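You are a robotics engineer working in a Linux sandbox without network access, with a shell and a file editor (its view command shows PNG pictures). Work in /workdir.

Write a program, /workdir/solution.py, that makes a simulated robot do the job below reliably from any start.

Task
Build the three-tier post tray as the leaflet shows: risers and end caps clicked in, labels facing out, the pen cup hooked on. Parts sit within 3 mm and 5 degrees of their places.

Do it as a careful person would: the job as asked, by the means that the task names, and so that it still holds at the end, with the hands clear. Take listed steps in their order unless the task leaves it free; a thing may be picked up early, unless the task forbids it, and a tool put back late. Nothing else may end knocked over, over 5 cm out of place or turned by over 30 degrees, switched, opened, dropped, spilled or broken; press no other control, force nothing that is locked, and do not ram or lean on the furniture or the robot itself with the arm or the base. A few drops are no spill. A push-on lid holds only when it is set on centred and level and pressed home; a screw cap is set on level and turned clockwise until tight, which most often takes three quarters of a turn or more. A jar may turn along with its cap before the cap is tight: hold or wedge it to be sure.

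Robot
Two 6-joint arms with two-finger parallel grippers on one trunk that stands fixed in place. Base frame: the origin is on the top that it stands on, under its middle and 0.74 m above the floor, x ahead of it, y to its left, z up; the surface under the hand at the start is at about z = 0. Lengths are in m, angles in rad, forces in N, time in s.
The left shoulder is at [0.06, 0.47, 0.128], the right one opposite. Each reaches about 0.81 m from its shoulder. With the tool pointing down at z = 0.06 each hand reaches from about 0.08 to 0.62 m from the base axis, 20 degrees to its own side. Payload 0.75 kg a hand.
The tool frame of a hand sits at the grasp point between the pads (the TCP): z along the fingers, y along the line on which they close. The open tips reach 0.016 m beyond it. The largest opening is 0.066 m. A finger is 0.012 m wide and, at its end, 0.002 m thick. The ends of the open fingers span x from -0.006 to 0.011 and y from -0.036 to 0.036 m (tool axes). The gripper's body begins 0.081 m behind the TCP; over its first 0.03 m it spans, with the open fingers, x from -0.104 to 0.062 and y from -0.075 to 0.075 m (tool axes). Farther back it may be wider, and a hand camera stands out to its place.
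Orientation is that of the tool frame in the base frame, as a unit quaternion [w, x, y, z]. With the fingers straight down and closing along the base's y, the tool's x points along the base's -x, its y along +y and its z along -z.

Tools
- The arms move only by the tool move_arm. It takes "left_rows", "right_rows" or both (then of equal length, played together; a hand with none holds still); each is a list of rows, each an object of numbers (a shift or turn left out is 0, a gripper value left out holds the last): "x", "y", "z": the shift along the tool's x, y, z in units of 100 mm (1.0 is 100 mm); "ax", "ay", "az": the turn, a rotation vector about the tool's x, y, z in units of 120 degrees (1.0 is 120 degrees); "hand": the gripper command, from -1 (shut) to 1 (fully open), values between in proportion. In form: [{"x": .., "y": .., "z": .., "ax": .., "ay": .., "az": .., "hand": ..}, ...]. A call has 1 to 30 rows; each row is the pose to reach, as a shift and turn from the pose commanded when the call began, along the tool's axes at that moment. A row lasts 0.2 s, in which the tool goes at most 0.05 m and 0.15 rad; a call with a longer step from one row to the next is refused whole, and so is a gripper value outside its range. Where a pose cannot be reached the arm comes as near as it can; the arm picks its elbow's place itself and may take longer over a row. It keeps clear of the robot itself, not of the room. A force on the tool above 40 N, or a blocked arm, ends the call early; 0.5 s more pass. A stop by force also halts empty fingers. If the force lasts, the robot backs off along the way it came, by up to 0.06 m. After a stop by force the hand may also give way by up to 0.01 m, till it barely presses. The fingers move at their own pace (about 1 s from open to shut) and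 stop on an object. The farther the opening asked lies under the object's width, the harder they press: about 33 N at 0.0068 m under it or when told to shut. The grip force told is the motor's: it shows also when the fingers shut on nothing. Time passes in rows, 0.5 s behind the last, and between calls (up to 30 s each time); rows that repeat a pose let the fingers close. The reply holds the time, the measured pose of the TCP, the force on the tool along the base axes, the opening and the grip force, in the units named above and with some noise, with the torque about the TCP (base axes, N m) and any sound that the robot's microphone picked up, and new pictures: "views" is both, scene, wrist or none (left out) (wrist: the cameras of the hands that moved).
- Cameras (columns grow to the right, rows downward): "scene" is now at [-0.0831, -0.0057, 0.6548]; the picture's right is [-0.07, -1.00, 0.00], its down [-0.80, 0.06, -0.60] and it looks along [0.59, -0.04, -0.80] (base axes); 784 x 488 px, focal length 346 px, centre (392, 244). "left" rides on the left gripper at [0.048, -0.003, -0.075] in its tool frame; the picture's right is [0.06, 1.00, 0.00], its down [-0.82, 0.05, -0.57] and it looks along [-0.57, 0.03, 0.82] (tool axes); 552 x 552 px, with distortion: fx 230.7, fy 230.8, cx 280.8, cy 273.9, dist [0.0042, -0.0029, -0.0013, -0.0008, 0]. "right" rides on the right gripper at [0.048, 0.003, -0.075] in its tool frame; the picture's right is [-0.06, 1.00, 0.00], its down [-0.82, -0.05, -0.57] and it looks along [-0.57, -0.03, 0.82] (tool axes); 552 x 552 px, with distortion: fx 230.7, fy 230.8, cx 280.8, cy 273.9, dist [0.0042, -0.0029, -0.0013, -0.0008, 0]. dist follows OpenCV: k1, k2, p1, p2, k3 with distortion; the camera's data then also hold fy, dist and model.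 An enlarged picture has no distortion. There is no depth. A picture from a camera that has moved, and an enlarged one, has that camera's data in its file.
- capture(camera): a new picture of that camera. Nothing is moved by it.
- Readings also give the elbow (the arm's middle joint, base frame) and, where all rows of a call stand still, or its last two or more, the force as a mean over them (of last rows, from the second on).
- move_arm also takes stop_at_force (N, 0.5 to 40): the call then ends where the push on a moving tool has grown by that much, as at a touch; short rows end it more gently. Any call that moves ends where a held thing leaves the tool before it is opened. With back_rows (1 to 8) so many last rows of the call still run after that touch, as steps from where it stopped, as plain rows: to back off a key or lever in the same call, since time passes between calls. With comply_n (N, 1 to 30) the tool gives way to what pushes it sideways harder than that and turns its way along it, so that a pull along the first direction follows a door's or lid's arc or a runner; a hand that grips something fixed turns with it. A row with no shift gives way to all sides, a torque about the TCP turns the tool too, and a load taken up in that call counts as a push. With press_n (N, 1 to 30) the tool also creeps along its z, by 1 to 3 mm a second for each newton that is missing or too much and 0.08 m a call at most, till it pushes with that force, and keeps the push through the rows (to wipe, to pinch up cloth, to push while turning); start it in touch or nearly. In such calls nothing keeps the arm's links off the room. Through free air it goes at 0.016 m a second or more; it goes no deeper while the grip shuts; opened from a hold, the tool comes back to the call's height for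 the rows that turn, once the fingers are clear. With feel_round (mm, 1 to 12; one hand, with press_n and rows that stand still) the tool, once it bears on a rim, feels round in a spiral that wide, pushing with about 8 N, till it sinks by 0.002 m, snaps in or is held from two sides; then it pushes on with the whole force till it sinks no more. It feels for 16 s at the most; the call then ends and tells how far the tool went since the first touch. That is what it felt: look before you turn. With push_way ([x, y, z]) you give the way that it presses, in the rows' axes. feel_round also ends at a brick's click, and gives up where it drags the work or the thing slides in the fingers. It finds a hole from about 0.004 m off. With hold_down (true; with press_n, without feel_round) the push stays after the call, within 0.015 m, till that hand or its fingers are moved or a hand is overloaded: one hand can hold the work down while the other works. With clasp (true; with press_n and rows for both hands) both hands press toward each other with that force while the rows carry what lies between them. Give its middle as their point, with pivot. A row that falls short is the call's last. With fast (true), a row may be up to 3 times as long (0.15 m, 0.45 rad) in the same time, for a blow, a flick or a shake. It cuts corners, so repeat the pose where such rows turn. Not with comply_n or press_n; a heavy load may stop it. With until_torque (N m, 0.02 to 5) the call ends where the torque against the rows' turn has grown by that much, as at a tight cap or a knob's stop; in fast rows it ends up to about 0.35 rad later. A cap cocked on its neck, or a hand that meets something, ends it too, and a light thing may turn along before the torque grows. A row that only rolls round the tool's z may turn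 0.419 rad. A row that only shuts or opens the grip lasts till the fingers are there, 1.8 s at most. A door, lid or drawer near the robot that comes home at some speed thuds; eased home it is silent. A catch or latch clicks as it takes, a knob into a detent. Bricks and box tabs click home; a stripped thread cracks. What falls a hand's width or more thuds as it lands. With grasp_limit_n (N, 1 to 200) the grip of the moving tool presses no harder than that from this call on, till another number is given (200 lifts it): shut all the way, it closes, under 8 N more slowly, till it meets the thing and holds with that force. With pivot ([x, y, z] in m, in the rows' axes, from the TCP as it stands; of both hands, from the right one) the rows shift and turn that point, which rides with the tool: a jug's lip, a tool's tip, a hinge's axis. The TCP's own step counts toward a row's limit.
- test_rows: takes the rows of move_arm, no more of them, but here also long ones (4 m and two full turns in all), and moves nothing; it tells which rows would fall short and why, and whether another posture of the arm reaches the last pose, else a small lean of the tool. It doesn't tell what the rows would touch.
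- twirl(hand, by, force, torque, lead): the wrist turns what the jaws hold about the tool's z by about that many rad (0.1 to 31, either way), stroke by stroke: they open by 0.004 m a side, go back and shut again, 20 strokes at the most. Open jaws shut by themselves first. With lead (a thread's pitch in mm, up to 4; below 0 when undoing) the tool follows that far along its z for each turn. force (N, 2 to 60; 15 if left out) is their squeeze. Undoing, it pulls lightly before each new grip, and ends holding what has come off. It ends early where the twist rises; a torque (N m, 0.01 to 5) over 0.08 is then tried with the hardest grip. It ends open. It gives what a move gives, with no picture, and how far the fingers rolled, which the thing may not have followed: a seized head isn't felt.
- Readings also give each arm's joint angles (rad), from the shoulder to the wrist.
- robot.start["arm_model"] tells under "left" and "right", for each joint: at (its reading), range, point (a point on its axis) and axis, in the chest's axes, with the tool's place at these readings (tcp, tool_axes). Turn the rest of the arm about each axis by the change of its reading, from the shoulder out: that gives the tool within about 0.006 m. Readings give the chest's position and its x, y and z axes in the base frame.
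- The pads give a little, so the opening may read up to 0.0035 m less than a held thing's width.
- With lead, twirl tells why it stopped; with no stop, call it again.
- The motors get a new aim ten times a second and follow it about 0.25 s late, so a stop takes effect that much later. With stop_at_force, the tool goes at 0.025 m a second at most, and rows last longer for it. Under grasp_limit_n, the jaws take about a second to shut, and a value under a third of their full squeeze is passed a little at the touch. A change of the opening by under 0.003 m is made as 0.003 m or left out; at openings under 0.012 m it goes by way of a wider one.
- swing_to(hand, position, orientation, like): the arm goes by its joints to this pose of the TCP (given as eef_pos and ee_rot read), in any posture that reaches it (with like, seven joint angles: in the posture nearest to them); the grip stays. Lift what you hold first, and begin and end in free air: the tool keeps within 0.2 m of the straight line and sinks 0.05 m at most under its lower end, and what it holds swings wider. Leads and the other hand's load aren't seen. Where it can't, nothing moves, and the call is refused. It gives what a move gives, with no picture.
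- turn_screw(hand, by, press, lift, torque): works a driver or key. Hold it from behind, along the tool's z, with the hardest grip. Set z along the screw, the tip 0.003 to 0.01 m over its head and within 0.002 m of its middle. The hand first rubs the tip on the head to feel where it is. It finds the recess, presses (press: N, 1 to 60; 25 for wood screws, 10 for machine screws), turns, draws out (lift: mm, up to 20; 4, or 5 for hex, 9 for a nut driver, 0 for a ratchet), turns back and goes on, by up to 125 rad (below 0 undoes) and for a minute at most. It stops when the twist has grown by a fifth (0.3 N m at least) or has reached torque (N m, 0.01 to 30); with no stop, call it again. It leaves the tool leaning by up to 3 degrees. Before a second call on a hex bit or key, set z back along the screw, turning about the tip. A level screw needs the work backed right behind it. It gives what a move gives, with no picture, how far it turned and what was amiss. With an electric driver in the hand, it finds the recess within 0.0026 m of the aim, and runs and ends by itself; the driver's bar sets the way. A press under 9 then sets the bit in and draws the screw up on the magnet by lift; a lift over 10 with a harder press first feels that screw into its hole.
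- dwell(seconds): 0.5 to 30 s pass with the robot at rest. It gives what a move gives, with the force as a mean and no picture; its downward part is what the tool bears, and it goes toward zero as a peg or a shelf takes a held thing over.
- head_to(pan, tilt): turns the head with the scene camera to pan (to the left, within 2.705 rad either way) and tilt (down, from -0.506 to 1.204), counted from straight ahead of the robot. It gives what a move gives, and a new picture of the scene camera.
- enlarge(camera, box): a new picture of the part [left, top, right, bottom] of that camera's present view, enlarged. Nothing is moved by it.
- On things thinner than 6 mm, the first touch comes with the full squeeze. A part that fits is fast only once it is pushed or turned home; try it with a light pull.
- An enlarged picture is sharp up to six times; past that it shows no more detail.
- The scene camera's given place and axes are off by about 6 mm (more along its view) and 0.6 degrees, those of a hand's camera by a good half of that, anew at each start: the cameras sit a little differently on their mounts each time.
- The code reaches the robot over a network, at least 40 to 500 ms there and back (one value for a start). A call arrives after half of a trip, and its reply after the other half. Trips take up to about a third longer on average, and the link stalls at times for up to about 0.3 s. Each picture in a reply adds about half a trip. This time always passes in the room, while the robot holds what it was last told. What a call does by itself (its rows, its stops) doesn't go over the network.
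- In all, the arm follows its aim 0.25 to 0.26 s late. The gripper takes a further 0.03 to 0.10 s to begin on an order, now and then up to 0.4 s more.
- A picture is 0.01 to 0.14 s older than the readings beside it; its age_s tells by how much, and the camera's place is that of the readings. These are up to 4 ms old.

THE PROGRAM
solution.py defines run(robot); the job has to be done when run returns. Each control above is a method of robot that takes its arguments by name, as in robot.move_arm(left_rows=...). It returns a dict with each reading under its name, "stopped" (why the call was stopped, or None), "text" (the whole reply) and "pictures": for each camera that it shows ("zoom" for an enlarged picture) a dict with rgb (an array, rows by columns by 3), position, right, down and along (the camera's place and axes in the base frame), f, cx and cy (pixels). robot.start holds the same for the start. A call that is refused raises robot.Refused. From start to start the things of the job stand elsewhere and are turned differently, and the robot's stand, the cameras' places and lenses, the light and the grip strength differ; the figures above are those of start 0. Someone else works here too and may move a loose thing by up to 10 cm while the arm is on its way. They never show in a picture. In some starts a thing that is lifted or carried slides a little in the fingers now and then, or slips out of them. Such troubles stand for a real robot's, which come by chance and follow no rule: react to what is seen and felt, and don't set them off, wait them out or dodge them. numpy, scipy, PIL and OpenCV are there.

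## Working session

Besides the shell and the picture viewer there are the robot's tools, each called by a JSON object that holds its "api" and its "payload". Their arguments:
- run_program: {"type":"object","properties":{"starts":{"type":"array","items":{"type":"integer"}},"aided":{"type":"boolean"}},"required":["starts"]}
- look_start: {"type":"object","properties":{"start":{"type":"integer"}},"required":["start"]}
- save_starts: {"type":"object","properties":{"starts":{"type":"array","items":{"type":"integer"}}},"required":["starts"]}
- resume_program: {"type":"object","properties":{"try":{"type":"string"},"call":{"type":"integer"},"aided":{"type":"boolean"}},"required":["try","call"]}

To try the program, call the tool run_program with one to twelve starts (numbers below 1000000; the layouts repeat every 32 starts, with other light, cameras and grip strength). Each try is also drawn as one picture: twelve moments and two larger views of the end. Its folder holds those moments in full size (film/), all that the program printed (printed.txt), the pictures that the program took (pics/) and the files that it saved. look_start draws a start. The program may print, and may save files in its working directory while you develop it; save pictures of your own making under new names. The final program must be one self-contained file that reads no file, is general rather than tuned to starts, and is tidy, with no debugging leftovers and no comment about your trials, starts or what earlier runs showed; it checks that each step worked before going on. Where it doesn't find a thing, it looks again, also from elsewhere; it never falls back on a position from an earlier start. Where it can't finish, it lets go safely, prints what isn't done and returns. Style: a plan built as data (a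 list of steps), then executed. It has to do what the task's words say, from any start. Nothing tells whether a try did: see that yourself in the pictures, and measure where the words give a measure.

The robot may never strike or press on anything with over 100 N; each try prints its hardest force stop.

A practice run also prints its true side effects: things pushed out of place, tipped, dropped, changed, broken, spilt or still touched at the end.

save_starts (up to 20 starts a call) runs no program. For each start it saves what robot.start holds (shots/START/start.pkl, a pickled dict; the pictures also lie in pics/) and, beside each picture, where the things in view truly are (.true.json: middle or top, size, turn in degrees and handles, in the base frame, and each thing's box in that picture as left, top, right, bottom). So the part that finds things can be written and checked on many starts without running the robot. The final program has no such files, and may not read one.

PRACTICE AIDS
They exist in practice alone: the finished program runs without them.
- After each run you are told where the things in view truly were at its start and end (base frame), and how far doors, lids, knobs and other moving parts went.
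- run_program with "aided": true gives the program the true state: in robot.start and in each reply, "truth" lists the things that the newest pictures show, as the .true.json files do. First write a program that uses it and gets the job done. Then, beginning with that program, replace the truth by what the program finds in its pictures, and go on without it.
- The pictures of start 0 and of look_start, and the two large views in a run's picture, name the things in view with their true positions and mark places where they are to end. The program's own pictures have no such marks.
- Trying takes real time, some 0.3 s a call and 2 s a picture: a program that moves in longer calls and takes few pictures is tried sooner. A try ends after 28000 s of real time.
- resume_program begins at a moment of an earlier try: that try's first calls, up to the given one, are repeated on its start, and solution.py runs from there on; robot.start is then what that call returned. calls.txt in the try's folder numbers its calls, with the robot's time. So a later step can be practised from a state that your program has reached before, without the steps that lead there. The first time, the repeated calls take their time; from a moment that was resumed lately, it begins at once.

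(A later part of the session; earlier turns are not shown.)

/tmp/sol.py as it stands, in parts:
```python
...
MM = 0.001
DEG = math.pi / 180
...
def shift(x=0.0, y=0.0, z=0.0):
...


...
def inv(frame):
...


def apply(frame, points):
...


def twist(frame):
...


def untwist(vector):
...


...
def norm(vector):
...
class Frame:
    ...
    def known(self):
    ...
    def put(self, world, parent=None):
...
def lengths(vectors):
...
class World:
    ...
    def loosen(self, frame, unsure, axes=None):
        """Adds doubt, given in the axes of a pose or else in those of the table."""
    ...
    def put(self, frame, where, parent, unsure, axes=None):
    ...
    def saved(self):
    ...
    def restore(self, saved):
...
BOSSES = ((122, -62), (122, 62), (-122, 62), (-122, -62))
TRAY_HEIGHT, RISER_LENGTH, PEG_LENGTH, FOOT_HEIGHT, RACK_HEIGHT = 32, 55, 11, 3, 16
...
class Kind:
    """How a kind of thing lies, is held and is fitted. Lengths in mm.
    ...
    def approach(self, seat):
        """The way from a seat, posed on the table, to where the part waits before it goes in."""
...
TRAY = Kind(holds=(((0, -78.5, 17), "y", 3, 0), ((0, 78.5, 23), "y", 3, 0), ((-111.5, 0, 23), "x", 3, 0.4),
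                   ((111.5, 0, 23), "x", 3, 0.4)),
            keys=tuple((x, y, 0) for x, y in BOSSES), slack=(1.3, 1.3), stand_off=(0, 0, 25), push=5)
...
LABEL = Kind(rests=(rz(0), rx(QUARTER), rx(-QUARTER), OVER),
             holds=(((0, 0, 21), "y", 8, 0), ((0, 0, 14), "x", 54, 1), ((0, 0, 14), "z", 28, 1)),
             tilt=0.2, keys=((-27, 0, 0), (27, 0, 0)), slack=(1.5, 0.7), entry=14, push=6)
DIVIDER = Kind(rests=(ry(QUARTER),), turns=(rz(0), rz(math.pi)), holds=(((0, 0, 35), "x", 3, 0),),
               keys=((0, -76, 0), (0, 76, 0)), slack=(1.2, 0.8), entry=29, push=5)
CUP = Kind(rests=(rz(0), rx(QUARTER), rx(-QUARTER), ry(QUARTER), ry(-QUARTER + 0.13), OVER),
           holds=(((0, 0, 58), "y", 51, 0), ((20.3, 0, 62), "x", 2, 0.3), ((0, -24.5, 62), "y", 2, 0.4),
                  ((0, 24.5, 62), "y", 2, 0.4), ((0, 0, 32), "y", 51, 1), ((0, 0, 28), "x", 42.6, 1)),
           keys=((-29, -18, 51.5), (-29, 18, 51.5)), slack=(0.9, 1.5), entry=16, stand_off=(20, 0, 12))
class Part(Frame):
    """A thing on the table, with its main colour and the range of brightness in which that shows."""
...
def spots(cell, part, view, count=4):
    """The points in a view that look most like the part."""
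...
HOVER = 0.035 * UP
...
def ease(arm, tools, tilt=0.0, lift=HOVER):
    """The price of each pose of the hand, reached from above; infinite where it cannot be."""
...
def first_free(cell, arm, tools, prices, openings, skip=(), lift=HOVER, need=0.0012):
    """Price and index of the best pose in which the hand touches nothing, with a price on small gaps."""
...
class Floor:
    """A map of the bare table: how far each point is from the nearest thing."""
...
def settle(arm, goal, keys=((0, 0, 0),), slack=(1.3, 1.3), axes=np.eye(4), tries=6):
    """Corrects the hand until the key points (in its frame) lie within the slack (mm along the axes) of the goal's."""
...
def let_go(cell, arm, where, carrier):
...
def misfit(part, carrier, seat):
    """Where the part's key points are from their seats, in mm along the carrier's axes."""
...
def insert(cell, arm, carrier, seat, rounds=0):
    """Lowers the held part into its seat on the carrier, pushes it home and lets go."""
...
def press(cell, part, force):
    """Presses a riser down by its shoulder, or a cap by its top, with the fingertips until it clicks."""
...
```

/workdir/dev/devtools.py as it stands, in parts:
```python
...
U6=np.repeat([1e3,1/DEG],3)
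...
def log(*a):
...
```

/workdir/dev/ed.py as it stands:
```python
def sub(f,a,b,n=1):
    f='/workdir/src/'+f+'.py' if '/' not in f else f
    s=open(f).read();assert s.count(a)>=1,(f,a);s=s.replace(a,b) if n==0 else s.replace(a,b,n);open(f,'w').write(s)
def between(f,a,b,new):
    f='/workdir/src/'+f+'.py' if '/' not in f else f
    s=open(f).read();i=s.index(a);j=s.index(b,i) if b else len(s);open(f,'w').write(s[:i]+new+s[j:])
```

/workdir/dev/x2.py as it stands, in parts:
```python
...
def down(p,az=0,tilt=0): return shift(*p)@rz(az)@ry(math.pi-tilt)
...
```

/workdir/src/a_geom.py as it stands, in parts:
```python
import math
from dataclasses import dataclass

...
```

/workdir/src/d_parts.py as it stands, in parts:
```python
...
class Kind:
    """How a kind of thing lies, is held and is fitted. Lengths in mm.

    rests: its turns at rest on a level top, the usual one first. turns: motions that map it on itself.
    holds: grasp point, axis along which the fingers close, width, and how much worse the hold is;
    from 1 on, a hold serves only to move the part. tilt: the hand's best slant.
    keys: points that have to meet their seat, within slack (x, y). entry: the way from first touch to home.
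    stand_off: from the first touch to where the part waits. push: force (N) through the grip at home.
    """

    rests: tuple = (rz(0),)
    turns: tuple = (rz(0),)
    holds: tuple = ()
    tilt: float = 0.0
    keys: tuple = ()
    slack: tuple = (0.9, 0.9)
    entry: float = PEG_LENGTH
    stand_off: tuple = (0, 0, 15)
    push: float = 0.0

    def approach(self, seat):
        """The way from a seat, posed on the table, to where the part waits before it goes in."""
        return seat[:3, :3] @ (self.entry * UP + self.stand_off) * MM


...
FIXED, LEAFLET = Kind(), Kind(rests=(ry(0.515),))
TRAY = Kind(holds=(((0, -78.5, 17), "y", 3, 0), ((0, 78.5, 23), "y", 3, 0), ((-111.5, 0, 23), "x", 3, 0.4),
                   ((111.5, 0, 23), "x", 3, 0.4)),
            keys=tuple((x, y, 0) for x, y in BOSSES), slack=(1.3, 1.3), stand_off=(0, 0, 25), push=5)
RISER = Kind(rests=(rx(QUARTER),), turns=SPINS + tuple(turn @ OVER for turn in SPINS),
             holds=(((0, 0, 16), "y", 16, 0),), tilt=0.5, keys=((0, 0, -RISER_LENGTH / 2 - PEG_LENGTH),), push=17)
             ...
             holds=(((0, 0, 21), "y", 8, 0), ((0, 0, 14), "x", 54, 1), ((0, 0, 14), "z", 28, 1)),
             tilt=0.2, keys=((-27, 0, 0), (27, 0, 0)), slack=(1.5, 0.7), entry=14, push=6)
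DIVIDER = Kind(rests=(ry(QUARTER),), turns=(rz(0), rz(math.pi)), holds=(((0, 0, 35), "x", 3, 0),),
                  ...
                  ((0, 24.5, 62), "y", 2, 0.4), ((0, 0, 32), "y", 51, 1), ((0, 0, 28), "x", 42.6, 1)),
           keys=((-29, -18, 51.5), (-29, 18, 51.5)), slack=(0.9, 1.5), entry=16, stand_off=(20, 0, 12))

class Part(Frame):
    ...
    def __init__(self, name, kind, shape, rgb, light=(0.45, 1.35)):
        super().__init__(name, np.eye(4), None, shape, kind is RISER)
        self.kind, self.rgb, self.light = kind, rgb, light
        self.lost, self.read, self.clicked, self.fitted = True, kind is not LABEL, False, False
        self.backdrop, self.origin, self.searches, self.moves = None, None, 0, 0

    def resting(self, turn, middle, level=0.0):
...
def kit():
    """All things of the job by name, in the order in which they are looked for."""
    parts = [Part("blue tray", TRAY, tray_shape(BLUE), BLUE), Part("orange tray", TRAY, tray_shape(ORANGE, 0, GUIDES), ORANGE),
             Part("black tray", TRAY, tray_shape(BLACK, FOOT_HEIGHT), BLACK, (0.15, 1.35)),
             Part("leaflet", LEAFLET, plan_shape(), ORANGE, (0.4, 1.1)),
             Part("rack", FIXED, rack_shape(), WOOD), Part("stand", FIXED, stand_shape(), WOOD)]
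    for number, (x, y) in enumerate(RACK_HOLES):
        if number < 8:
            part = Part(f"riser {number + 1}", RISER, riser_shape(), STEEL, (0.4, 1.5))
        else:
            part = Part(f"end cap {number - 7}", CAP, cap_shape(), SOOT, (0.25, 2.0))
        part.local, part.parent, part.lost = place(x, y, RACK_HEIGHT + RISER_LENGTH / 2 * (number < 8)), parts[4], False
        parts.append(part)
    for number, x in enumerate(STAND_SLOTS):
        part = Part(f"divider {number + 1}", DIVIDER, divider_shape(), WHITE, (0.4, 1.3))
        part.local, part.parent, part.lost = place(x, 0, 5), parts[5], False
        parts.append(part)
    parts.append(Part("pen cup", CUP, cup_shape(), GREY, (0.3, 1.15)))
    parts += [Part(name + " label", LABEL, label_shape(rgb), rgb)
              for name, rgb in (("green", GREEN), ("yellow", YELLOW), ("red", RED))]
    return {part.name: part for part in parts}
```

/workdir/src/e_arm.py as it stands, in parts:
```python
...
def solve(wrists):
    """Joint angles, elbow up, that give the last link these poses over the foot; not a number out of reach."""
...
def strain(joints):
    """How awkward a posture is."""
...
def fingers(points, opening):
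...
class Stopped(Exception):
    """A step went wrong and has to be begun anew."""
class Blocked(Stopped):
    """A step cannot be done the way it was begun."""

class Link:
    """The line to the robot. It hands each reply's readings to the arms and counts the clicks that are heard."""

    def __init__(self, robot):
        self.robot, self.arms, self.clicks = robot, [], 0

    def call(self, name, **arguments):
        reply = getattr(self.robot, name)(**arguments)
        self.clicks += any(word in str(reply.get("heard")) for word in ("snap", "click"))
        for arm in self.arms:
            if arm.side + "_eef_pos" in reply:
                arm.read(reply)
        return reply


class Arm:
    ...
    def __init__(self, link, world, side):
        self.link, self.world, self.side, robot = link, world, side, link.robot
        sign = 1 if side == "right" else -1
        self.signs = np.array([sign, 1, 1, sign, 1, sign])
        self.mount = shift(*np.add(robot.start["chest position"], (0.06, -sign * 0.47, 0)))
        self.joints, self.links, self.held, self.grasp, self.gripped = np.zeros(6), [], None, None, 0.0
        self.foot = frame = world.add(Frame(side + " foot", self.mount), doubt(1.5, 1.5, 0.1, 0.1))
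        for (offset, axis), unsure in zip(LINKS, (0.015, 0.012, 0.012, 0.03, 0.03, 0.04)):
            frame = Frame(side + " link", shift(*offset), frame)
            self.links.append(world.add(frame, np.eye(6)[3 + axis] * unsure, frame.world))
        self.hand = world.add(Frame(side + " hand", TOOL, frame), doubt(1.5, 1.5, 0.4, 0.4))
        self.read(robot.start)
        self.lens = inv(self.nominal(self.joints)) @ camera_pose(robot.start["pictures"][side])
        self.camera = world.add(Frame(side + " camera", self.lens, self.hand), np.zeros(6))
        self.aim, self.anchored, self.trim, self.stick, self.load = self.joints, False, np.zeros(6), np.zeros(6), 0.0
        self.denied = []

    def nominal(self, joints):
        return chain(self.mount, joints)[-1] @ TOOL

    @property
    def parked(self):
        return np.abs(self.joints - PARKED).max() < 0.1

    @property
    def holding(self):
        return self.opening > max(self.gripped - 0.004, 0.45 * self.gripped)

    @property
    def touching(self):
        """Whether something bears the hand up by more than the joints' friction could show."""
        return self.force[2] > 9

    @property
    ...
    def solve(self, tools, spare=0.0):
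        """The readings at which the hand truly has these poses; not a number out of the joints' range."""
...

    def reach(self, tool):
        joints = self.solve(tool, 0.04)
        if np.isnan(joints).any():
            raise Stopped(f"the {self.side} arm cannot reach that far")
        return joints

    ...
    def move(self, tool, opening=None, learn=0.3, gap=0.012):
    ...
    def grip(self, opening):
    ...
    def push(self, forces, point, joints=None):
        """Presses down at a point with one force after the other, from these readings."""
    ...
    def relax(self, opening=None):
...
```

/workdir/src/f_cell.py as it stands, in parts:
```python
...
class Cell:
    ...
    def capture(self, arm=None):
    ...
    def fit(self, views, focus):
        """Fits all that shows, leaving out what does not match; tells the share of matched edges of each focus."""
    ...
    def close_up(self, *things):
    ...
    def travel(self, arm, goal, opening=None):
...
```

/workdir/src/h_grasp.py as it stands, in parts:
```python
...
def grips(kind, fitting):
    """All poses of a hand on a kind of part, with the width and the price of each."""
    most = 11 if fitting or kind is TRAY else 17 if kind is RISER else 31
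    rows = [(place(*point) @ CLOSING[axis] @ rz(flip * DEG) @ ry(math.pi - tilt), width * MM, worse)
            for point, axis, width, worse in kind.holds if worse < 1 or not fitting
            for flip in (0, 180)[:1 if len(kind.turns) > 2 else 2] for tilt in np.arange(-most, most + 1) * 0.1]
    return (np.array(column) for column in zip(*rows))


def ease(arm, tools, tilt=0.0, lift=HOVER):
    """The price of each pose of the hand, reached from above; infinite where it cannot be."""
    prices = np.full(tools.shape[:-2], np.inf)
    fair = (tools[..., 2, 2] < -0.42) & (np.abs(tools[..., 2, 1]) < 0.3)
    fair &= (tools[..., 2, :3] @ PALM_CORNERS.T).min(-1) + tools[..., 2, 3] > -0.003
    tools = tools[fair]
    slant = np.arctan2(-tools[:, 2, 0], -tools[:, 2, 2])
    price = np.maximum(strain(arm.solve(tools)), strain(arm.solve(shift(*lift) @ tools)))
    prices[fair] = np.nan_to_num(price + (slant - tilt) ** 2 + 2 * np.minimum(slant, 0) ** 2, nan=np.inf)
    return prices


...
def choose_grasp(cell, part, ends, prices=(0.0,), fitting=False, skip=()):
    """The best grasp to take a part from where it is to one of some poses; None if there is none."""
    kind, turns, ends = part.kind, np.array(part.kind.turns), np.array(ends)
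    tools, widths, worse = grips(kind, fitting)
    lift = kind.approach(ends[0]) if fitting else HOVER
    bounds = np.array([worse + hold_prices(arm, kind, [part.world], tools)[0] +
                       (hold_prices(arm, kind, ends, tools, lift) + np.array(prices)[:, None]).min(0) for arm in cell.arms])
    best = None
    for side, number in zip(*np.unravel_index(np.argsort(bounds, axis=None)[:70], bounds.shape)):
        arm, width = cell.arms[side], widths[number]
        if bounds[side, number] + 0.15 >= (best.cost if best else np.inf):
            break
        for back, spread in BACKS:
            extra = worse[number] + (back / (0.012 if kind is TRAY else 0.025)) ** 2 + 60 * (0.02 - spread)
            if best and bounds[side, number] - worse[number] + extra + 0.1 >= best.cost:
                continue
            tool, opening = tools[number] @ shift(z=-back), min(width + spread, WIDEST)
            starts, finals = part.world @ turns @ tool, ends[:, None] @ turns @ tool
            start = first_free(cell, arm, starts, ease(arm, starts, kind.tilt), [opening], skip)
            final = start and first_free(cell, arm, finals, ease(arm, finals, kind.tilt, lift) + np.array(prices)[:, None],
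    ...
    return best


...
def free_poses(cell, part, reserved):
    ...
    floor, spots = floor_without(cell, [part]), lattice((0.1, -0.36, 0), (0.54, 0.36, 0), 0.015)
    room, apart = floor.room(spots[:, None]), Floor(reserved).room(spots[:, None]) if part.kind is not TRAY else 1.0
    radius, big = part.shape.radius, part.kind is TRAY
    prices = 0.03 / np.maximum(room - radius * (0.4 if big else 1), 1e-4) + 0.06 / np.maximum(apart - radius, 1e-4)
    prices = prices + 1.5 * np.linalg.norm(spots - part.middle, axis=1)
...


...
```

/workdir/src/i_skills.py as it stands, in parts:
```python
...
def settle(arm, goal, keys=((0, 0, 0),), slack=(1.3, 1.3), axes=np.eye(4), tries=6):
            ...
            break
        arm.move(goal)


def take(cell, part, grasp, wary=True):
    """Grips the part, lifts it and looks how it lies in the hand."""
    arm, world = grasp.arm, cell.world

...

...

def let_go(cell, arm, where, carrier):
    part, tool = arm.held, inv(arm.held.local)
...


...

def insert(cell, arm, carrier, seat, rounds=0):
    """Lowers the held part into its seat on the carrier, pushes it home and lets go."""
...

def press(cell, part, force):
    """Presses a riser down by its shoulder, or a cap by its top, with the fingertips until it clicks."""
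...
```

```bash
cd /workdir; ls runs | tr '\n' ' '; ls snaps | tr '\n' ' '; ls dev; cat dev/replay.py dev/snap.py dev/bench.py dev/t15.py; grep -h "check" runs/015_*/log.txt | awk '{print $3,$NF}' | sort -k1,1 -k2,2n | awk '{a[$1]=a[$1]" "$2} END{for(k in a)print k,a[k]}' | cut -c1-900
```

```text
002_start4 004_start4 005_start36 005_start4 006_start4 007_start4 008_start4 009_start4 010_start4 011_start13 011_start4 011_start7 012_start4 013_start4 014_start1 014_start12 014_start14 014_start15 014_start16 014_start18 014_start19 014_start2 014_start24 014_start27 014_start3 014_start9 015_start0 015_start1 015_start12 015_start14 015_start15 015_start16 015_start18 015_start2 015_start3 015_start4 015_start6 015_start9 016_start4 015_start0.pkl 015_start1.pkl 015_start12.pkl 015_start14.pkl 015_start15.pkl 015_start16.pkl 015_start18.pkl 015_start2.pkl 015_start3.pkl 015_start4.pkl 015_start6.pkl 015_start9.pkl D.pkl
base0.py
bench.py
cmp.py
devtools.py
ed.py
fake.py
fing.py
finger.npy
fr.py
fr2.py
hands.pkl
jt.py
k1.py
lib.py
mont.py
mounts.npy
p1_geom.py
p2_shapes.py
p4_vision.py
parts_cal.py
plan.py
replay.py
selfcol.npy
site_study.py
snap.py
sv.py
t1.py
t10.py
t11.py
t12.py
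t13.py
t14.py
t15.py
t16.py
t17.py
t18.py
t19.py
t2.py
t20.py
t21.py
t22.py
t3.py
t4.py
t5.py
t6.py
t7.py
t8.py
t9.py
x1.py
x2.py
x3.py
x4.py
x5.py
x6.py
x7.py
"""replay.py RUN [last call] : replays a recorded try, snapshots the world before each Cell.fit"""
import sys,pickle,glob,os,types,time,copy
import numpy as np
from PIL import Image
class Done(BaseException): pass
def pictures(run):
    L=pickle.load(open(run+'/log.pkl','rb'))
    fs=sorted(glob.glob(run+'/pics/*.png'),key=lambda f:int(os.path.basename(f).split('_')[0]))
    first=[f for f in fs if os.path.basename(f).startswith('000_')];fs=fs[len(first):]
    for n,kw,d in L:
        for c,p in d['pictures'].items():
            f=fs.pop(0);assert f.endswith('_%s.png'%c),(f,c);p['file']=os.path.abspath(f)
    return L
def rgb(p):
    return dict(p,rgb=np.array(Image.open(p['file']).convert('RGB')))
class Replay:
    class Refused(Exception): pass
    def __init__(s,run,last):
        s.L=pictures(run);s.n=0;s.last=min(last,len(s.L))
        f=run+'/start.pkl'
        s.start=pickle.load(open(f if os.path.exists(f) else '/workdir/shots/%s/start.pkl'%run.split('start')[-1],'rb'))
    def __getattr__(s,name):
        def f(**kw):
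            if s.n>=s.last: raise Done
            n,k,d=s.L[s.n];s.n+=1
            if n!=name: print('diverged at',s.n,n,name);raise Done
            return dict(d,pictures={c:rgb(p) for c,p in d['pictures'].items()})
        return f
def load(path,cut=True):
    src=open(path).read()
    if cut: src=src.split('# ---------------------------------------------------------------- DEV')[0]
    m=types.ModuleType('sol');sys.modules['sol']=m
    m.log=lambda *a:None;m.U6=np.repeat([1e3,180/np.pi],3)
    exec(compile(src,path,'exec'),m.__dict__);return m
if __name__=='__main__':
    run=sys.argv[1].rstrip('/');m=load(run+'/solution.py');R=Replay(run,int(sys.argv[2]) if len(sys.argv)>2 else 10**6)
    m.print=lambda *a:None
    snaps=[];_fit=m.Cell.fit;_init=m.View.__init__
    def init(s,picture,camera): _init(s,picture,camera);s.picture={k:v for k,v in picture.items() if k!='rgb'}
    m.View.__init__=init
    def fit(cell,views,focus):
        w=cell.world;F=w.frames;caller=sys._getframe(1).f_code.co_name
        before=dict(n=R.n,caller=caller,names=[f.name for f in F],state=[(f.local,F.index(f.parent) if f.parent else None,f.lost) for f in F],
            spread=w.spread.astype('f4'),views=[(v.picture,F.index(v.camera)) for v in views],focus=[F.index(f) for f in focus],
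            arms=[(a.joints,a.opening,a.held and F.index(a.held),a.held and a.grasp.tool,a.load) for a in cell.arms])
        r=_fit(cell,views,focus);before['result']=r;before['after']=[f.local for f in F]
        snaps.append(before);return r
    m.Cell.fit=fit
    t=time.time()
    try: m.run(R)
    except Done: pass
    print(run,R.n,len(snaps),'%.0f s'%(time.time()-t))
    pickle.dump(snaps,open('/workdir/snaps/%s.pkl'%os.path.basename(run),'wb'))
"""loads snapshots into the current source"""
import sys,pickle,glob,types,os,time
sys.path.insert(0,'/workdir/dev')
import numpy as np
from replay import rgb
src=''.join(open(f).read() for f in sorted(glob.glob('/workdir/src/[a-z]_*.py')))
dev=open('/workdir/dev/devtools.py').read()
sol=types.ModuleType('sol');sys.modules['sol']=sol
exec(compile(src+'\n'+dev[dev.index('import pickle'):dev.index('_fit=Cell.fit')],'/tmp/sol.py','exec'),sol.__dict__)
open('/tmp/sol.py','w').write(src)
sol.log=lambda *a:None
globals().update({k:v for k,v in sol.__dict__.items() if not k.startswith('__')})
class Stub:
    class Refused(Exception): pass
    def __init__(s): s.start=pickle.load(open('/workdir/shots/0/start.pkl','rb'))
CELL=Cell(Stub())
def snaps(run): return pickle.load(open('/workdir/snaps/%s.pkl'%run,'rb'))
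def restore(s):
    c=CELL;F=c.world.frames;assert [f.name for f in F]==s['names']
    for f,(local,parent,lost) in zip(F,s['state']): f.local,f.parent,f.lost=local,None if parent is None else F[parent],lost
    c.world.spread=s['spread'].astype(float)
    for a,(j,o,h,tool,load) in zip(c.arms,s['arms']):
        a.joints,a.opening,a.held,a.load=j,o,F[h] if h else None,load
        a.grasp=Grasp(a,tool,0,0,None,None,0) if h else None
    return c,[c.view(rgb(p),F[k]) for p,k in s['views']],[F[k] for k in s['focus']]
"""bench.py tag [callers] : refits snapshots with the current source; stores shares and poses of the focus against the camera"""
from snap import *
import time
tag=sys.argv[1];want=sys.argv[2] if len(sys.argv)>2 else 'tray'
out={}
t0=time.time()
for f in sorted(glob.glob('/workdir/snaps/015*.pkl')):
    run=os.path.basename(f)[:-4];seen=set()
    for k,s in enumerate(snaps(run)):
        if not s['focus']: continue
        name=s['names'][s['focus'][0]]
        if want=='tray':
            if s['caller']!='observe' or 'tray' not in name: continue
            key=(name,s['n'])
            first=min(x['n'] for x in S) if 0 else None
            if sum(1 for q in seen if q[0]==name and q!=key)>=2 and key not in seen: continue
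            seen.add(key)
        elif k%int(want) or s['caller'] not in('observe','look','watch'): continue
        c,views,focus=restore(s)
        t=time.process_time();r=c.fit(views,focus);t=time.process_time()-t
        arm=next((a for a in c.arms if a.held),None)
        out[run,k]=dict(n=s['n'],name=name,caller=s['caller'],r=r,old=s['result'],t=t,rel=[inv(views[0].camera.world)@x.world for x in focus],
                        held=arm and twist(arm.held.local@arm.grasp.tool)*U6,names=[x.name for x in focus])
pickle.dump(out,open('/tmp/bench_%s.pkl'%tag,'wb'))
print(len(out),'fits',time.time()-t0)
"""debug a failed route: runs the plan but skips to the cup"""
import sys,runpy
P=runpy.run_path('/workdir/dev/plan.py');globals().update({k:v for k,v in P.items() if not k.startswith('__')})
G=P['G']
_route=Cell.route
def nearest(cell,arm,joints,opening):
    held = arm.held and (arm.held.shape, arm.held.local)
    base=cell.clearance(arm,joints,opening,held)
    out=[t.name for t in cell.world.things+cell.fixtures if cell.clearance(arm,joints,opening,held,[t])>base+1e-5]
    return round(base*1e3,1),out
def route(cell,arm,goal,opening):
    try: return _route(cell,arm,goal,opening)
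    except Stopped:
        builtins.print('from',arm.joints,nearest(cell,arm,arm.joints,opening),'to',goal,nearest(cell,arm,goal,opening),arm.held and arm.held.name)
        for j in(arm.joints,goal):
          T=arm.balls(j,0)[0];builtins.print(twist(T)*U6)
          for h in(0.01,0.02,.035,.05,.075,.12):
            q=arm.solve(shift(z=h)@T,.04)
            builtins.print('  up',h,q,None if np.isnan(q).any() else nearest(cell,arm,q,opening))
        raise SystemExit
Cell.route=route
_ls=G['leaflet_steps']
P['go'](int(sys.argv[1]))
end  0.001 0.002 0.0071 0.0275 0.6344 0.6422 0.6743 0.6903 0.6945 0.7177 0.7263 0.7275 0.7292 0.737 0.7443 0.7454 0.7498 0.7557 0.764 0.7654 0.7724 0.7758 0.7939 0.7966 0.7967 0.8065 0.8093 0.8101 0.8106 0.8176 0.8177 0.8198 0.8199 0.8201 0.8212 0.8243 0.8266 0.8276 0.8301 0.8305 0.8309 0.832 0.8332 0.8339 0.8364 0.8385 0.846 0.8474 0.8488
divider  0.7898 0.7899 0.8054 0.8078 0.8116 0.8176 0.8226 0.8252 0.8287 0.8311 0.8334 0.8337 0.8362 0.8375 0.8379 0.8388 0.8396 0.8408 0.8441 0.845 0.8451 0.847 0.8474 0.8577
pen  0.0135 0.3661 0.6184
leaflet  0.7313
riser  0.3511 0.3838 0.4331 0.4364 0.4486 0.4588 0.4708 0.4736 0.4745 0.4756 0.4761 0.4801 0.4874 0.4905 0.4936 0.4939 0.5039 0.5043 0.5145 0.5158 0.5164 0.5166 0.5197 0.5262 0.5325 0.5331 0.5419 0.5434 0.5461 0.5461 0.5486 0.5495 0.5509 0.5553 0.5559 0.5589 0.5589 0.5591 0.5605 0.5632 0.5643 0.5654 0.5675 0.5697 0.5714 0.5745 0.5745 0.5758 0.5787 0.5828 0.584 0.5846 0.587 0.5885 0.5962 0.6027 0.6052 0.6099 0.6102 0.6105 0.6119 0.614 0.616 0.6167 0.6174 0.6186 0.6187 0.6194 0.6221 0.626 0.6277 0.628 0.6287 0.631 0.6315 0.6342 0.6397 0.6414 0.6423 0.6425 0.6449 0.6493 0.6532 0.6563 0.6576 0.6587 0.6613 0.6626 0.6656 0.6665 0.668 0.6756 0.6765 0.6787 0.6824 0.695
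rack  0.7048
black  0.0031 0.0091 0.0212 0.4373 0.51 0.5349 0.5466 0.5497 0.5537 0.5623 0.5742 0.5805 0.5887 0.5934 0.6619 0.6724 0.6808 0.6826 0.6846 0.7043 0.7334 0.7507 0.7717 0.8266
blue  0.2756
```

```bash
cd /workdir; awk '{n=substr($1,2)+0} n>=645 && n<=700' runs/015_start18/log.txt | cut -c1-170 | head -60; grep -h -B30 "step \(blue\|orange\) tray True" runs/015_*/log.txt | grep seated | cut -c1-150
```

```text
#645   after [[26.0, 0.6]] [0.2 0.4 -0.1]
#648   seated 19.15 0.8384 [0.0 0.5 -0.2]
#648 #### step end cap True
#649 == fit end cap 1 left [-5.2 0.0 22.7 0.0 162.8 0.0] 0.04 1.4393
#651   look 18.35 0.4144 [10.7 -0.9 32.1 -0.5 0.2 0.2]
#653   look 19.65 0.4653 [4.6 -1.3 18.0 0.0 0.1 0.1]
#655   look 20.1 0.5768 [-0.0 0.7 1.4 -0.1 0.0 -0.5]
#656   grip 0.0187 25.1
#658   held 0.3 26.05 0.6706 [] [-0.3 0.1 1.6 0.0 0.5 -0.0]
#658   held 5 27.05 0.7063 [] [-1.3 0.1 2.3 -0.0 2.9 0.0]
#660   held 0.3 25.9 0.473 [[82.09, 0.18]] [-0.4 0.1 1.6 -0.0 0.8 0.0]
#660   held 5 27.05 0.5048 [[82.54, 0.18]] [-1.0 0.1 1.9 -0.0 2.8 0.0]
#660   seat [3.8 1.6 28.3]
#664   held 0.3 25.9 0.4784 [[69.3, 0.16]] [-0.3 0.1 1.4 -0.0 1.0 0.0]
#664   held 5 25.9 0.4667 [[69.3, 0.17]] [-0.4 0.1 1.1 -0.0 2.0 0.0]
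#664   seat [1.6 -0.4 22.0]
#665   lined [-0.0 -0.7 12.1]
#666   down [-1.9 0.4 6.0] [0.5 -3.1 2.5]
#666   down [-1.9 0.4 6.0] [0.5 -3.1 2.5]
#666   down [-1.9 0.4 6.0] [0.5 -3.1 2.5]
#668   held 0.3 26.05 0.3862 [[38.51, 0.09]] [0.1 0.1 1.0 -0.0 1.0 0.0]
#668   held 5 26.05 0.4053 [[34.4, 0.1]] [0.7 0.1 -0.5 -0.0 1.8 0.0]
#668   seat [-1.3 0.1 1.7]
#668 Trouble: the orange tray is not where it was
#670   held 0.3 26.05 0.4454 [[68.86, 0.17]] [-0.0 0.0 0.9 -0.0 1.2 0.0]
#670   held 5 26.05 0.4488 [[68.42, 0.16]] [-0.7 0.0 1.2 -0.0 2.9 0.0]
#670   seat [-0.2 2.1 26.1]
#673   held 0.3 25.9227 0.436 [[62.77, 0.17]] [-0.2 0.0 1.0 -0.0 1.0 0.0]
#673   held 5 25.9196 0.4716 [[61.78, 0.17]] [-0.1 0.0 1.3 -0.1 -0.1 0.0]
#673   seat [0.1 -0.5 18.1]
#674   lined [-0.9 -0.1 13.2]
#675   down [-1.1 0.1 6.7] [1.1 -2.4 3.0]
#676   down [-1.2 0.4 3.1] [0.6 -0.7 2.3]
#676   down [-1.2 0.4 3.1] [0.6 -0.7 2.3]
#678   held 0.3 26.05 0.3845 [[39.85, 0.1]] [0.2 0.0 0.6 -0.0 1.1 0.0]
#678   held 5 26.05 0.4087 [[35.28, 0.1]] [0.5 0.0 -0.6 -0.0 2.7 0.0]
#678   seat [-1.3 -0.1 2.1]
#678 Trouble: the orange tray is not where it was
#680   held 0.3 26.05 0.4301 [[69.74, 0.17]] [-0.0 0.0 0.7 -0.0 1.5 0.0]
#680   held 5 26.05 0.4605 [[69.9, 0.17]] [-1.2 0.0 1.3 -0.0 4.4 0.0]
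#680   seat [-0.6 -0.3 24.0]
#682   held 0.3 24.9168 0.4273 [[64.41, 0.16]] [-0.2 0.0 0.8 -0.0 1.4 0.0]
#682   held 5 24.9072 0.4657 [[64.42, 0.16]] [-0.3 0.0 1.4 -0.0 0.6 0.0]
#682   seat [1.5 0.3 16.9]
#683   lined [1.1 1.1 12.2]
#684   down [1.9 -0.5 11.8] [0.4 -0.1 5.6]
#685   down [2.7 -1.6 11.8] [0.2 -0.7 11.1]
#686   down [2.7 -1.6 11.7] [1.2 -2.5 7.4]
#687   held 0.3 24.2741 0.4221 [[64.23, 0.15]] [-0.3 0.0 1.0 -0.0 1.3 0.0]
#687   held 5 25.2512 0.4325 [[63.23, 0.15]] [-0.4 0.0 1.5 -0.0 0.6 0.0]
#687   seat [2.6 -1.9 11.7]
#690   held 0.3 25.919 0.4497 [[64.37, 0.18]] [-0.3 0.0 1.0 -0.0 1.3 0.0]
#690   held 5 25.3 0.4722 [[62.77, 0.18]] [-0.7 0.0 1.4 -0.0 2.2 0.0]
#690   seat [-0.1 0.0 18.7]
#692   lined [-0.8 0.5 14.8]
#693   down [-1.5 0.2 8.2] [0.9 -2.9 3.0]
#694   down [-1.4 0.4 3.4] [1.2 -5.0 2.3]
#694   down [-1.4 0.4 3.4] [1.2 -5.0 2.3]
#696   held 0.3 26.05 0.3848 [[37.5, 0.11]] [0.2 0.0 0.6 -0.0 1.4 0.0]
#696   held 5 26.05 0.4127 [[33.95, 0.1]] [0.6 0.0 -0.8 -0.0 2.7 0.0]
#247   seated 43.852 0.3381 [0.4 0.8 -0.3 0.4 1.0 0.1]
#279   seated 355.2948 0.6902 [-0.0 -0.3 0.5 0.2 -0.3 0.1 0.2 0.1 -1.3 -0.0 0.1 -0.9]
#230   seated 43.3113 0.3355 [-0.4 1.0 -0.4 -0.4 0.8 -0.6]
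#266   seated 340.0419 0.6765 [0.4 0.8 0.2 0.3 0.8 0.0 0.3 0.6 -1.1 0.4 0.6 -0.9]
#209   seated 25.143 0.6236 [-0.8 -0.2 0.2 -0.8 -0.2 0.5]
#242   seated 312.7425 0.7138 [0.0 -0.5 1.7 0.0 -0.5 1.4 0.0 -0.5 0.9 0.0 -0.5 1.2]
#532   seated 366.0229 0.604 [-0.8 0.2 -0.2 -0.8 0.2 -0.6 -0.8 0.0 -0.2 -0.8 0.0 0.2]
#204   seated 43.8701 0.1989 [-0.7 -0.0 -2.6 -0.7 0.6 -2.3]
#238   seated 337.119 0.7022 [-0.3 0.6 0.5 -0.1 0.6 0.3 -0.1 1.1 -1.1 -0.3 1.1 -0.9]
#426   seated 54.9738 0.4915 [2.1 0.4 1.0 2.1 0.5 -0.1]
#462   seated 422.9679 0.6003 [-0.3 -0.4 0.2 -0.3 -0.4 -0.2 -0.3 -0.3 -0.9 -0.3 -0.3 -0.4]
#216   seated 44.6304 0.41 [-0.9 1.3 -0.6 -0.9 1.4 -0.3]
#252   seated 346.9979 0.6918 [0.8 -0.4 0.2 0.8 -0.4 0.3 0.8 -0.4 -1.3 0.8 -0.4 -1.4]
#418   seated 52.9772 0.5003 [-0.2 0.3 -0.3 -0.2 0.2 -0.4]
#455   seated 433.8248 0.6152 [0.6 -0.1 0.0 1.0 -0.1 -0.2 1.0 0.7 -0.8 0.6 0.7 -0.6]
#212   seated 39.9956 0.8134 [-0.4 0.1 -0.8 -0.4 -0.0 -0.3]
#244   seated 305.2824 0.7939 [0.2 -1.1 1.0 0.4 -1.1 1.2 0.4 -0.8 0.4 0.2 -0.8 0.2]
#405   seated 48.5858 0.4112 [-2.0 -0.3 -0.6 -2.0 -0.2 -0.5]
#438   seated 355.4668 0.6774 [0.5 0.1 0.4 0.7 0.1 0.1 0.7 0.5 0.2 0.5 0.5 0.5]
#229   seated 26.1588 0.5607 [0.1 0.4 0.2 0.0 0.3 -0.3]
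#263   seated 356.081 0.7144 [0.1 1.0 -0.1 0.1 1.0 0.0 0.1 0.9 -1.1 0.1 0.9 -1.3]
#432   seated 40.4342 0.5947 [-0.1 0.4 0.8 -0.1 0.2 0.2]
#469   seated 417.7417 0.5943 [0.8 0.2 0.2 0.9 0.2 -0.5 0.9 0.4 -2.0 0.8 0.4 -1.2]
#236   seated 43.6959 0.3104 [0.8 0.1 -0.3 0.8 -0.1 -0.2]
#272   seated 343.9859 0.7468 [-0.5 1.0 0.3 -0.5 1.0 0.4 -0.5 0.9 -0.8 -0.5 0.9 -0.9]
#560   seated 426.7211 0.5822 [-0.4 0.1 -0.1 -0.3 0.1 -0.8 -0.3 0.3 -0.9 -0.4 0.3 -0.2]
#372   seated 341.6374 0.7361 [0.9 0.6 0.3 -0.8 0.6 0.4 -0.6 -2.7 9.4 1.1 -2.7 9.2]
#405   seated 343.9141 0.7459 [1.0 0.8 0.3 0.9 0.8 -0.0 1.0 0.7 -2.0 1.0 0.7 -1.7]
#485   seated 342.2579 0.7042 [-0.8 0.5 0.1 -0.8 0.5 -0.4 -0.8 0.5 -1.7 -0.8 0.5 -1.2]
```

```bash
cd /workdir; ls runs/015_start2 | grep -v '^ov' ; ls runs/015_start2/film | head -30; cat runs/015_start2/printed.txt; ls runs/015_start2/pics | tail -4; grep -h -A1 "== fit.*label\|== fit pen" runs/015_start2/log.txt | head -0; grep -h -B1 "step .*\(label\|cup\|divider\) True" runs/015_*/log.txt | grep seated | cut -c1-100
```

```text
calls.txt
film
film.png
log.pkl
log.txt
pics
printed.txt
solution.py
00_0s.png
01_76s.png
02_163s.png
03_305s.png
04_385s.png
05_519s.png
06_611s.png
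07_665s.png
08_752s.png
09_818s.png
10_870s.png
11_965s.png
Trouble: the yellow label is not where it was
The post tray is built.
734_scene.json
734_scene.png
735_zoom.json
735_zoom.png
#247   seated 43.852 0.3381 [0.4 0.8 -0.3 0.4 1.0 0.1]
#447   seated 56.7201 0.4928 [-1.3 0.5 -0.3 -1.3 0.7 0.0]
#230   seated 43.3113 0.3355 [-0.4 1.0 -0.4 -0.4 0.8 -0.6]
#209   seated 25.143 0.6236 [-0.8 -0.2 0.2 -0.8 -0.2 0.5]
#559   seated 27.8754 0.3303 [0.1 0.6 -0.3 0.1 0.4 -0.4]
#590   seated 158.6 0.7653 [0.7 -0.3 0.7 0.5 -0.3 0.3]
#623   seated 133.6 0.7908 [1.5 1.1 -0.2 0.9 1.1 0.9]
#674   seated 78.6866 0.6602 [0.1 1.1 0.5 -0.1 1.1 0.7]
#204   seated 43.8701 0.1989 [-0.7 -0.0 -2.6 -0.7 0.6 -2.3]
#426   seated 54.9738 0.4915 [2.1 0.4 1.0 2.1 0.5 -0.1]
#509   seated 46.408 0.1842 [1.3 -0.5 0.0 1.3 -0.4 -0.5]
#541   seated 142.0 0.7524 [0.5 0.3 0.4 0.2 0.3 0.6]
#617   seated 88.6 0.9367 [1.5 1.0 -1.2 1.0 1.0 -0.6]
#649   seated 88.0236 0.7098 [0.5 1.2 0.5 0.4 1.2 0.2]
#216   seated 44.6304 0.41 [-0.9 1.3 -0.6 -0.9 1.4 -0.3]
#418   seated 52.9772 0.5003 [-0.2 0.3 -0.3 -0.2 0.2 -0.4]
#483   seated 44.1861 0.2473 [-0.4 0.9 -0.4 -0.4 0.9 -0.5]
#515   seated 96.6 0.9474 [0.2 -0.1 -0.7 -0.1 -0.1 -0.4]
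#546   seated 90.2 0.9404 [0.6 1.1 -1.2 0.3 1.1 -0.4]
#579   seated 88.0947 0.7637 [0.1 1.0 0.6 0.1 1.0 0.6]
#212   seated 39.9956 0.8134 [-0.4 0.1 -0.8 -0.4 -0.0 -0.3]
#405   seated 48.5858 0.4112 [-2.0 -0.3 -0.6 -2.0 -0.2 -0.5]
#465   seated 32.3531 0.3348 [-0.0 -0.2 -0.1 -0.0 -0.1 -0.2]
#498   seated 150.4 0.7852 [0.1 0.6 0.7 0.1 0.6 0.9]
#529   seated 137.0 0.794 [1.4 0.1 0.2 1.1 0.1 0.3]
#567   seated 78.9728 0.784 [0.2 1.6 0.2 0.3 1.6 0.2]
#229   seated 26.1588 0.5607 [0.1 0.4 0.2 0.0 0.3 -0.3]
#432   seated 40.4342 0.5947 [-0.1 0.4 0.8 -0.1 0.2 0.2]
#236   seated 43.6959 0.3104 [0.8 0.1 -0.3 0.8 -0.1 -0.2]
#487   seated 52.7799 0.5317 [-0.5 0.3 -0.5 -0.5 0.5 -0.7]
#587   seated 43.2773 0.2131 [0.5 0.3 -0.5 0.5 0.1 -1.1]
#621   seated 139.4 0.7612 [1.5 0.1 0.1 0.8 0.1 0.7]
#656   seated 126.6 0.7972 [1.1 1.3 -0.2 0.8 1.3 0.5]
#715   seated 87.9592 0.7799 [0.2 -0.4 0.3 -0.0 -0.4 0.4]
#218   seated 43.7284 0.3411 [0.6 0.9 -0.8 0.6 0.7 -0.8]
```

```bash
cd /workdir; cp -r src /tmp/src_016; cat > /tmp/e1.py <<'E'
import sys;sys.path.insert(0,'/workdir/dev')
from ed import *
# kinds
sub('a_geom','from dataclasses import dataclass','from dataclasses import dataclass, replace')
sub('d_parts','''    stand_off: from the first touch to where the part waits. push: force (N) through the grip at home.
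''','''    slides: the axes (x, y) along which the seat does not centre it. stand_off: from the first touch to where
    the part waits. push: force (N) through the grip at home. mass (kg), and droop: how far (mm, degrees)
    that prises it round in the fingers.
''')
sub('d_parts','''    entry: float = PEG_LENGTH
    stand_off: tuple = (0, 0, 15)
    push: float = 0.0
''','''    entry: float = PEG_LENGTH
    slides: tuple = (0, 0)
    stand_off: tuple = (0, 0, 15)
    push: float = 0.0
    mass: float = 0.02
    droop: tuple = (0, 0)
''')
between('d_parts','TRAY = Kind(','RISER = Kind(','''TRAY = Kind(holds=(((0, 78.5, 22), "y", 3, 0), ((0, -78.5, 22), "y", 3, 0.3), ((-111.5, 0, 22), "x", 3, 0.4),
                   ((111.5, 0, 22), "x", 3, 0.4)),
            keys=tuple((x, y, 0) for x, y in BOSSES), slack=(1.3, 1.3), stand_off=(0, 0, 25), push=5,
            mass=0.13, droop=(0, 1))
BOTTOM_TRAY = replace(TRAY, holds=tuple((*hold[:3], 20 * hold[3]) for hold in TRAY.holds), mass=0.6, droop=(3.5, 7))
TRAYS = TRAY, BOTTOM_TRAY
''')
sub('d_parts','slack=(1.5, 0.7), entry=14, push=6)','slack=(1.1, 0.7), entry=14, slides=(1, 0), push=6)')
sub('d_parts','slack=(0.9, 1.5), entry=16, stand_off','slack=(0.9, 1.1), entry=16, slides=(0, 1),\n           stand_off')
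sub('d_parts','Part("black tray", TRAY,','Part("black tray", BOTTOM_TRAY,')
sub('d_parts','''        self.lost, self.read, self.clicked, self.fitted = True, kind is not LABEL, False, False
        self.backdrop, self.origin, self.searches, self.moves = None, None, 0, 0
''','''        self.lost, self.doubted, self.read, self.clicked, self.fitted = True, False, kind is not LABEL, False, False
        self.backdrop, self.origin, self.searches, self.moves, self.presses = None, None, 0, 0, 0
''')
# arm
sub('e_arm','''        self.aim, self.anchored, self.trim, self.stick, self.load = self.joints, False, np.zeros(6), np.zeros(6), 0.0
        self.denied = []
''','''        self.aim, self.anchored, self.trim, self.stick = self.joints, False, np.zeros(6), np.zeros(6)
        self.denied, self.shunned = [], []
''')
sub('e_arm','''    @property
    def touching(self):''','''    @property
    def load(self):
        return self.held.kind.mass if self.held else 0.0

    @property
    def touching(self):''')
sub('e_arm','''    def reach(self, tool):''','''    def price(self, tools):
        """How awkward these poses of the hand are, and how near to those in which something has just gone wrong."""
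        joints = self.solve(tools)
        return strain(joints) + sum(0.7 * np.exp(-(lengths(joints - bad) / 0.25) ** 2) for bad in self.shunned)

    def reach(self, tool):''')
sub('h_grasp','np.maximum(strain(arm.solve(tools)), strain(arm.solve(shift(*lift) @ tools)))','np.maximum(arm.price(tools), arm.price(shift(*lift) @ tools))')
sub('h_grasp','fitting or kind is TRAY else','fitting or kind in TRAYS else')
sub('h_grasp','(back / (0.012 if kind is TRAY else 0.025))','(back / (0.006 if kind in TRAYS else 0.025))')
sub('h_grasp','''    room, apart = floor.room(spots[:, None]), Floor(reserved).room(spots[:, None]) if part.kind is not TRAY else 1.0
    radius, big = part.shape.radius, part.kind is TRAY
''','''    radius, big = part.shape.radius, part.kind in TRAYS
    room, apart = floor.room(spots[:, None]), 1.0 if big else Floor(reserved).room(spots[:, None])
''')
E
python3 /tmp/e1.py; grep -n "is TRAY\|is not TRAY\|(TRAY" src/*
```

```text
src/d_parts.py:18:        shape.cone(x, y, (TRAY_HEIGHT, TRAY_HEIGHT + 0.02), (4.6, 4.6), HOLE)
src/d_parts.py:127:BOTTOM_TRAY = replace(TRAY, holds=tuple((*hold[:3], 20 * hold[3]) for hold in TRAY.holds), mass=0.6, droop=(3.5, 7))
src/i_skills.py:61:              np.array([0.8 * MM, 0.3 * MM, 0.8 * MM, 0.5 * DEG, 1.2 * DEG, 0.5 * DEG]) * (3 if part.kind is TRAY else 1),
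src/i_skills.py:65:    arm.load = float(np.clip(-arm.force[2] - 4.5, 0, 7)) / 9.81 if part.kind is TRAY else 0.02
src/i_skills.py:75:    if part.kind in (TRAY, CUP, DIVIDER):
src/i_skills.py:134:        return arm.hand.world[:3, 3] if kind is TRAY else apply(carrier.world @ seat, np.mean(kind.keys, axis=0) * MM)
src/j_job.py:67:        return [part for part in self.cell.movables if part.kind is not TRAY]
```

```bash
cd /workdir; cat > /tmp/e2.py <<'E'
import sys;sys.path.insert(0,'/workdir/dev')
from ed import *
sub('i_skills','''        arm.move(goal)


def take''','''        arm.move(goal)
        if arm.touching:
            break


def take''')
between('i_skills','def take(','def let_go(','''def take(cell, part, grasp, wary):
    """Grips the part, lifts it and looks how it lies in the hand. A wary hand gives up on a poor sight of it."""
    arm, kind = grasp.arm, part.kind

    def goal(height):
        return shift(z=height) @ part.world @ grasp.start @ grasp.tool

    def look():
        (due, share), = cell.look(arm, part)
        log("  look", due, share, twist(inv(arm.hand.world) @ goal(0)) * U6)
        if due > 8 and share < (0.25 if wary else 0.08):
            raise Stopped(f"the {part.name} is not where it was")

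    def miss():
        return twist(inv(arm.hand.world) @ goal(0)) * (1, 0, 1, 0, 1, 0)

    part.doubted = True
    cell.travel(arm, arm.reach(goal(HOVER[2])), grasp.opening)
    look()
    for height, slack in ((0.018, 2), (0, 1.5)):
        settle(arm, goal(height), slack=(slack, slack), tries=3)
        look()
    if norm(miss()[:3]) > 0.003:
        settle(arm, goal(0), tries=3)
    offset = miss()
    if norm(offset[:3]) > 0.006:
        raise Stopped(f"the hand does not get to the {part.name}")
    arm.grip(0)
    log("  grip", arm.opening, arm.squeeze)
    if not max(grasp.width - 0.004, 0.0007) < arm.opening < grasp.width + 0.003:
        raise Stopped(f"the fingers missed the {part.name}")
    offset[[1, 3]] = np.sign(apply(inv(grasp.tool), part.shape.middle)[1]) * np.multiply(kind.droop, (MM, DEG))
    unsure = np.array([0.8, 0.3, 0.8, 0.5, 1.2, 0.5]) * (3 if kind in TRAYS else 1) * np.repeat([MM, DEG], 3)
    part.origin = part.world, part.parent
    cell.world.put(part, arm.hand.world @ untwist(offset) @ inv(grasp.tool), arm.hand, unsure + np.abs(offset) / 5,
                   arm.hand.world)
    arm.held, arm.grasp, arm.gripped, arm.taken = part, grasp, arm.opening, arm.hand.world
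    arm.move(shift(*HOVER * (1 + kind.mass)) @ arm.hand.world, learn=0)
    (due, share), = observe(cell, arm)
    if wary and due > 15 and share < 0.22:
        raise Misheld(f"the {part.name} does not lie in the hand as it should")


def observe(cell, arm, *others):
    """Checks that the hand still has its part, and looks how it lies there and where the other things are."""
    part, world = arm.held, cell.world
    if not arm.holding:
        raise Stopped(f"the {part.name} has slipped out")
    views = [cell.capture(arm)]
    if part.kind in (*TRAYS, CUP, DIVIDER):
        views.append(cell.close_up(part, *others))
    before, best = world.saved(), None
    for slide, swing in ((0.3, 0.4), (5, 8)):
        world.restore(before)
        world.loosen(part, np.array([slide * MM, 0, slide * MM, 0, swing * DEG, 0]), arm.hand.world)
        support = cell.fit(views, [part, *others])
        log("  held", slide, support, twist(part.local @ arm.grasp.tool) * U6)
        if not best or support[0][1] > 1.15 * best[0][0][1] + 0.03:
            best = support, world.saved()
    world.restore(best[1])
    return best[0]


''')
between('i_skills','def insert(','def press(','''class Seeker:
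    """Chooses where to aim a part, from where it has failed to go in and how it drifted on its way down."""

    def __init__(self, chance, slack):
        self.slack, self.seats, self.weights = np.array(slack), chance.normal(0, 1, (400, 2)), np.ones(400)
        self.drift, self.aim = np.zeros(2), np.zeros(2)

    def learn(self, above, landed, entered):
        self.drift += 0.6 * (np.clip(landed - above, -2, 2) - self.drift)
        self.aim = -self.drift
        if not entered:
            self.weights[lengths(self.seats - landed / self.slack) < 1.1] *= 0.15
            self.aim += self.seats[(self.weights @ (lengths(self.seats[:, None] - self.seats) < 1)).argmax()] * self.slack


def insert(cell, arm, carrier, seat, wary):
    """Lowers the held part into its seat on the carrier, pushes it home and lets go."""
    part, grasp = arm.held, arm.grasp
    kind, entry, clicks = part.kind, part.kind.entry * MM, cell.link.clicks
    tools = carrier.world @ seat @ np.array(kind.turns) @ inv(part.local)
    lift = kind.approach(carrier.world)
    found = first_free(cell, arm, tools, ease(arm, tools, kind.tilt, lift), [grasp.opening, grasp.width + 0.004], [part],
                       lift, 1e-5)
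    if not found:
        raise Blocked(f"no room for the hand where the {part.name} goes")
    turn, seeker = kind.turns[found[1][0]], Seeker(cell.chance, kind.slack)

    def goal(height):
        return carrier.world @ shift(*seeker.aim * MM, height) @ seat @ turn @ inv(part.local)

    def line_up(height, wider):
        settle(arm, goal(height), apply(part.local, np.array(kind.keys) * MM), np.multiply(kind.slack, wider),
               carrier.world, 3 if wider > 1 else 7)

    def look():
        support = observe(cell, arm, carrier)[1]
        log("  seat", misfit(part, carrier, seat).ravel())
        return support

    def aside():
        return misfit(part, carrier, seat)[:, :2].mean(0)

    def entered():
        log("  down", misfit(part, carrier, seat).ravel(), arm.force)
        return cell.link.clicks > clicks or misfit(part, carrier, seat)[:, 2].max() < kind.entry - 4.5

    def tip():
        return arm.hand.world[:3, 3] if kind in TRAYS else apply(carrier.world @ seat, np.mean(kind.keys, axis=0) * MM)

    def lower(exact):
        line_up(entry + 0.007, 2)
        look()
        line_up(entry + 0.003, 1)
        log("  lined", seeker.aim, misfit(part, carrier, seat).ravel())
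        above = aside()
        arm.move(goal(entry - 0.003), learn=0, gap=0.002)
        landed = aside()
        if not entered():
            arm.move(goal(entry - 0.007), learn=0, gap=0.002)
        if not entered():
            arm.push((1, 2, 3), tip())
        if entered():
            arm.move(goal(-0.002), learn=0, gap=0.004)
        look()
        if not entered():
            seeker.learn(above, landed, False)
        elif exact and np.abs(aside() * kind.slides).max() > 1.5:
            seeker.learn(above, aside(), True)
        else:
            return True

    cell.travel(arm, arm.reach(shift(*lift) @ goal(0)))
    due, share = look()
    if wary and due > 25 and share < 0.12:
        carrier.doubted = True
        raise Blocked(f"the {carrier.name} is not where it was")
    try:
        if not any(lower(attempt < 3) for attempt in range(6)):
            arm.move(goal(lift[2]))
            arm.move(shift(*lift) @ goal(0))
            raise Stopped(f"the {part.name} does not go in")
        if kind.push and cell.link.clicks == clicks:
            arm.push(kind.push * np.array([0.3, 0.6, 0.8, 1]), tip())
            log("  pushed", misfit(part, carrier, seat).ravel(), arm.force)
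            arm.relax()
    except Stopped:
        if cell.link.clicks == clicks:
            raise
    let_go(cell, arm, carrier.world @ seat @ turn, carrier)
    part.clicked = cell.link.clicks > clicks
    log("  after", cell.look(arm, part), misfit(part, carrier, seat).ravel())


''')
sub('e_arm','''class Link:''','''class Misheld(Blocked):
    """A part lies in the hand in a way that is not known."""


class Link:''')
sub('e_arm','''self.held, self.grasp, self.gripped = np.zeros(6), [], None, None, 0.0''','''self.held, self.grasp, self.gripped = np.zeros(6), [], None, None, 0.0
        self.taken = None''')
E
python3 /tmp/e2.py
```

```text
(no output)
```

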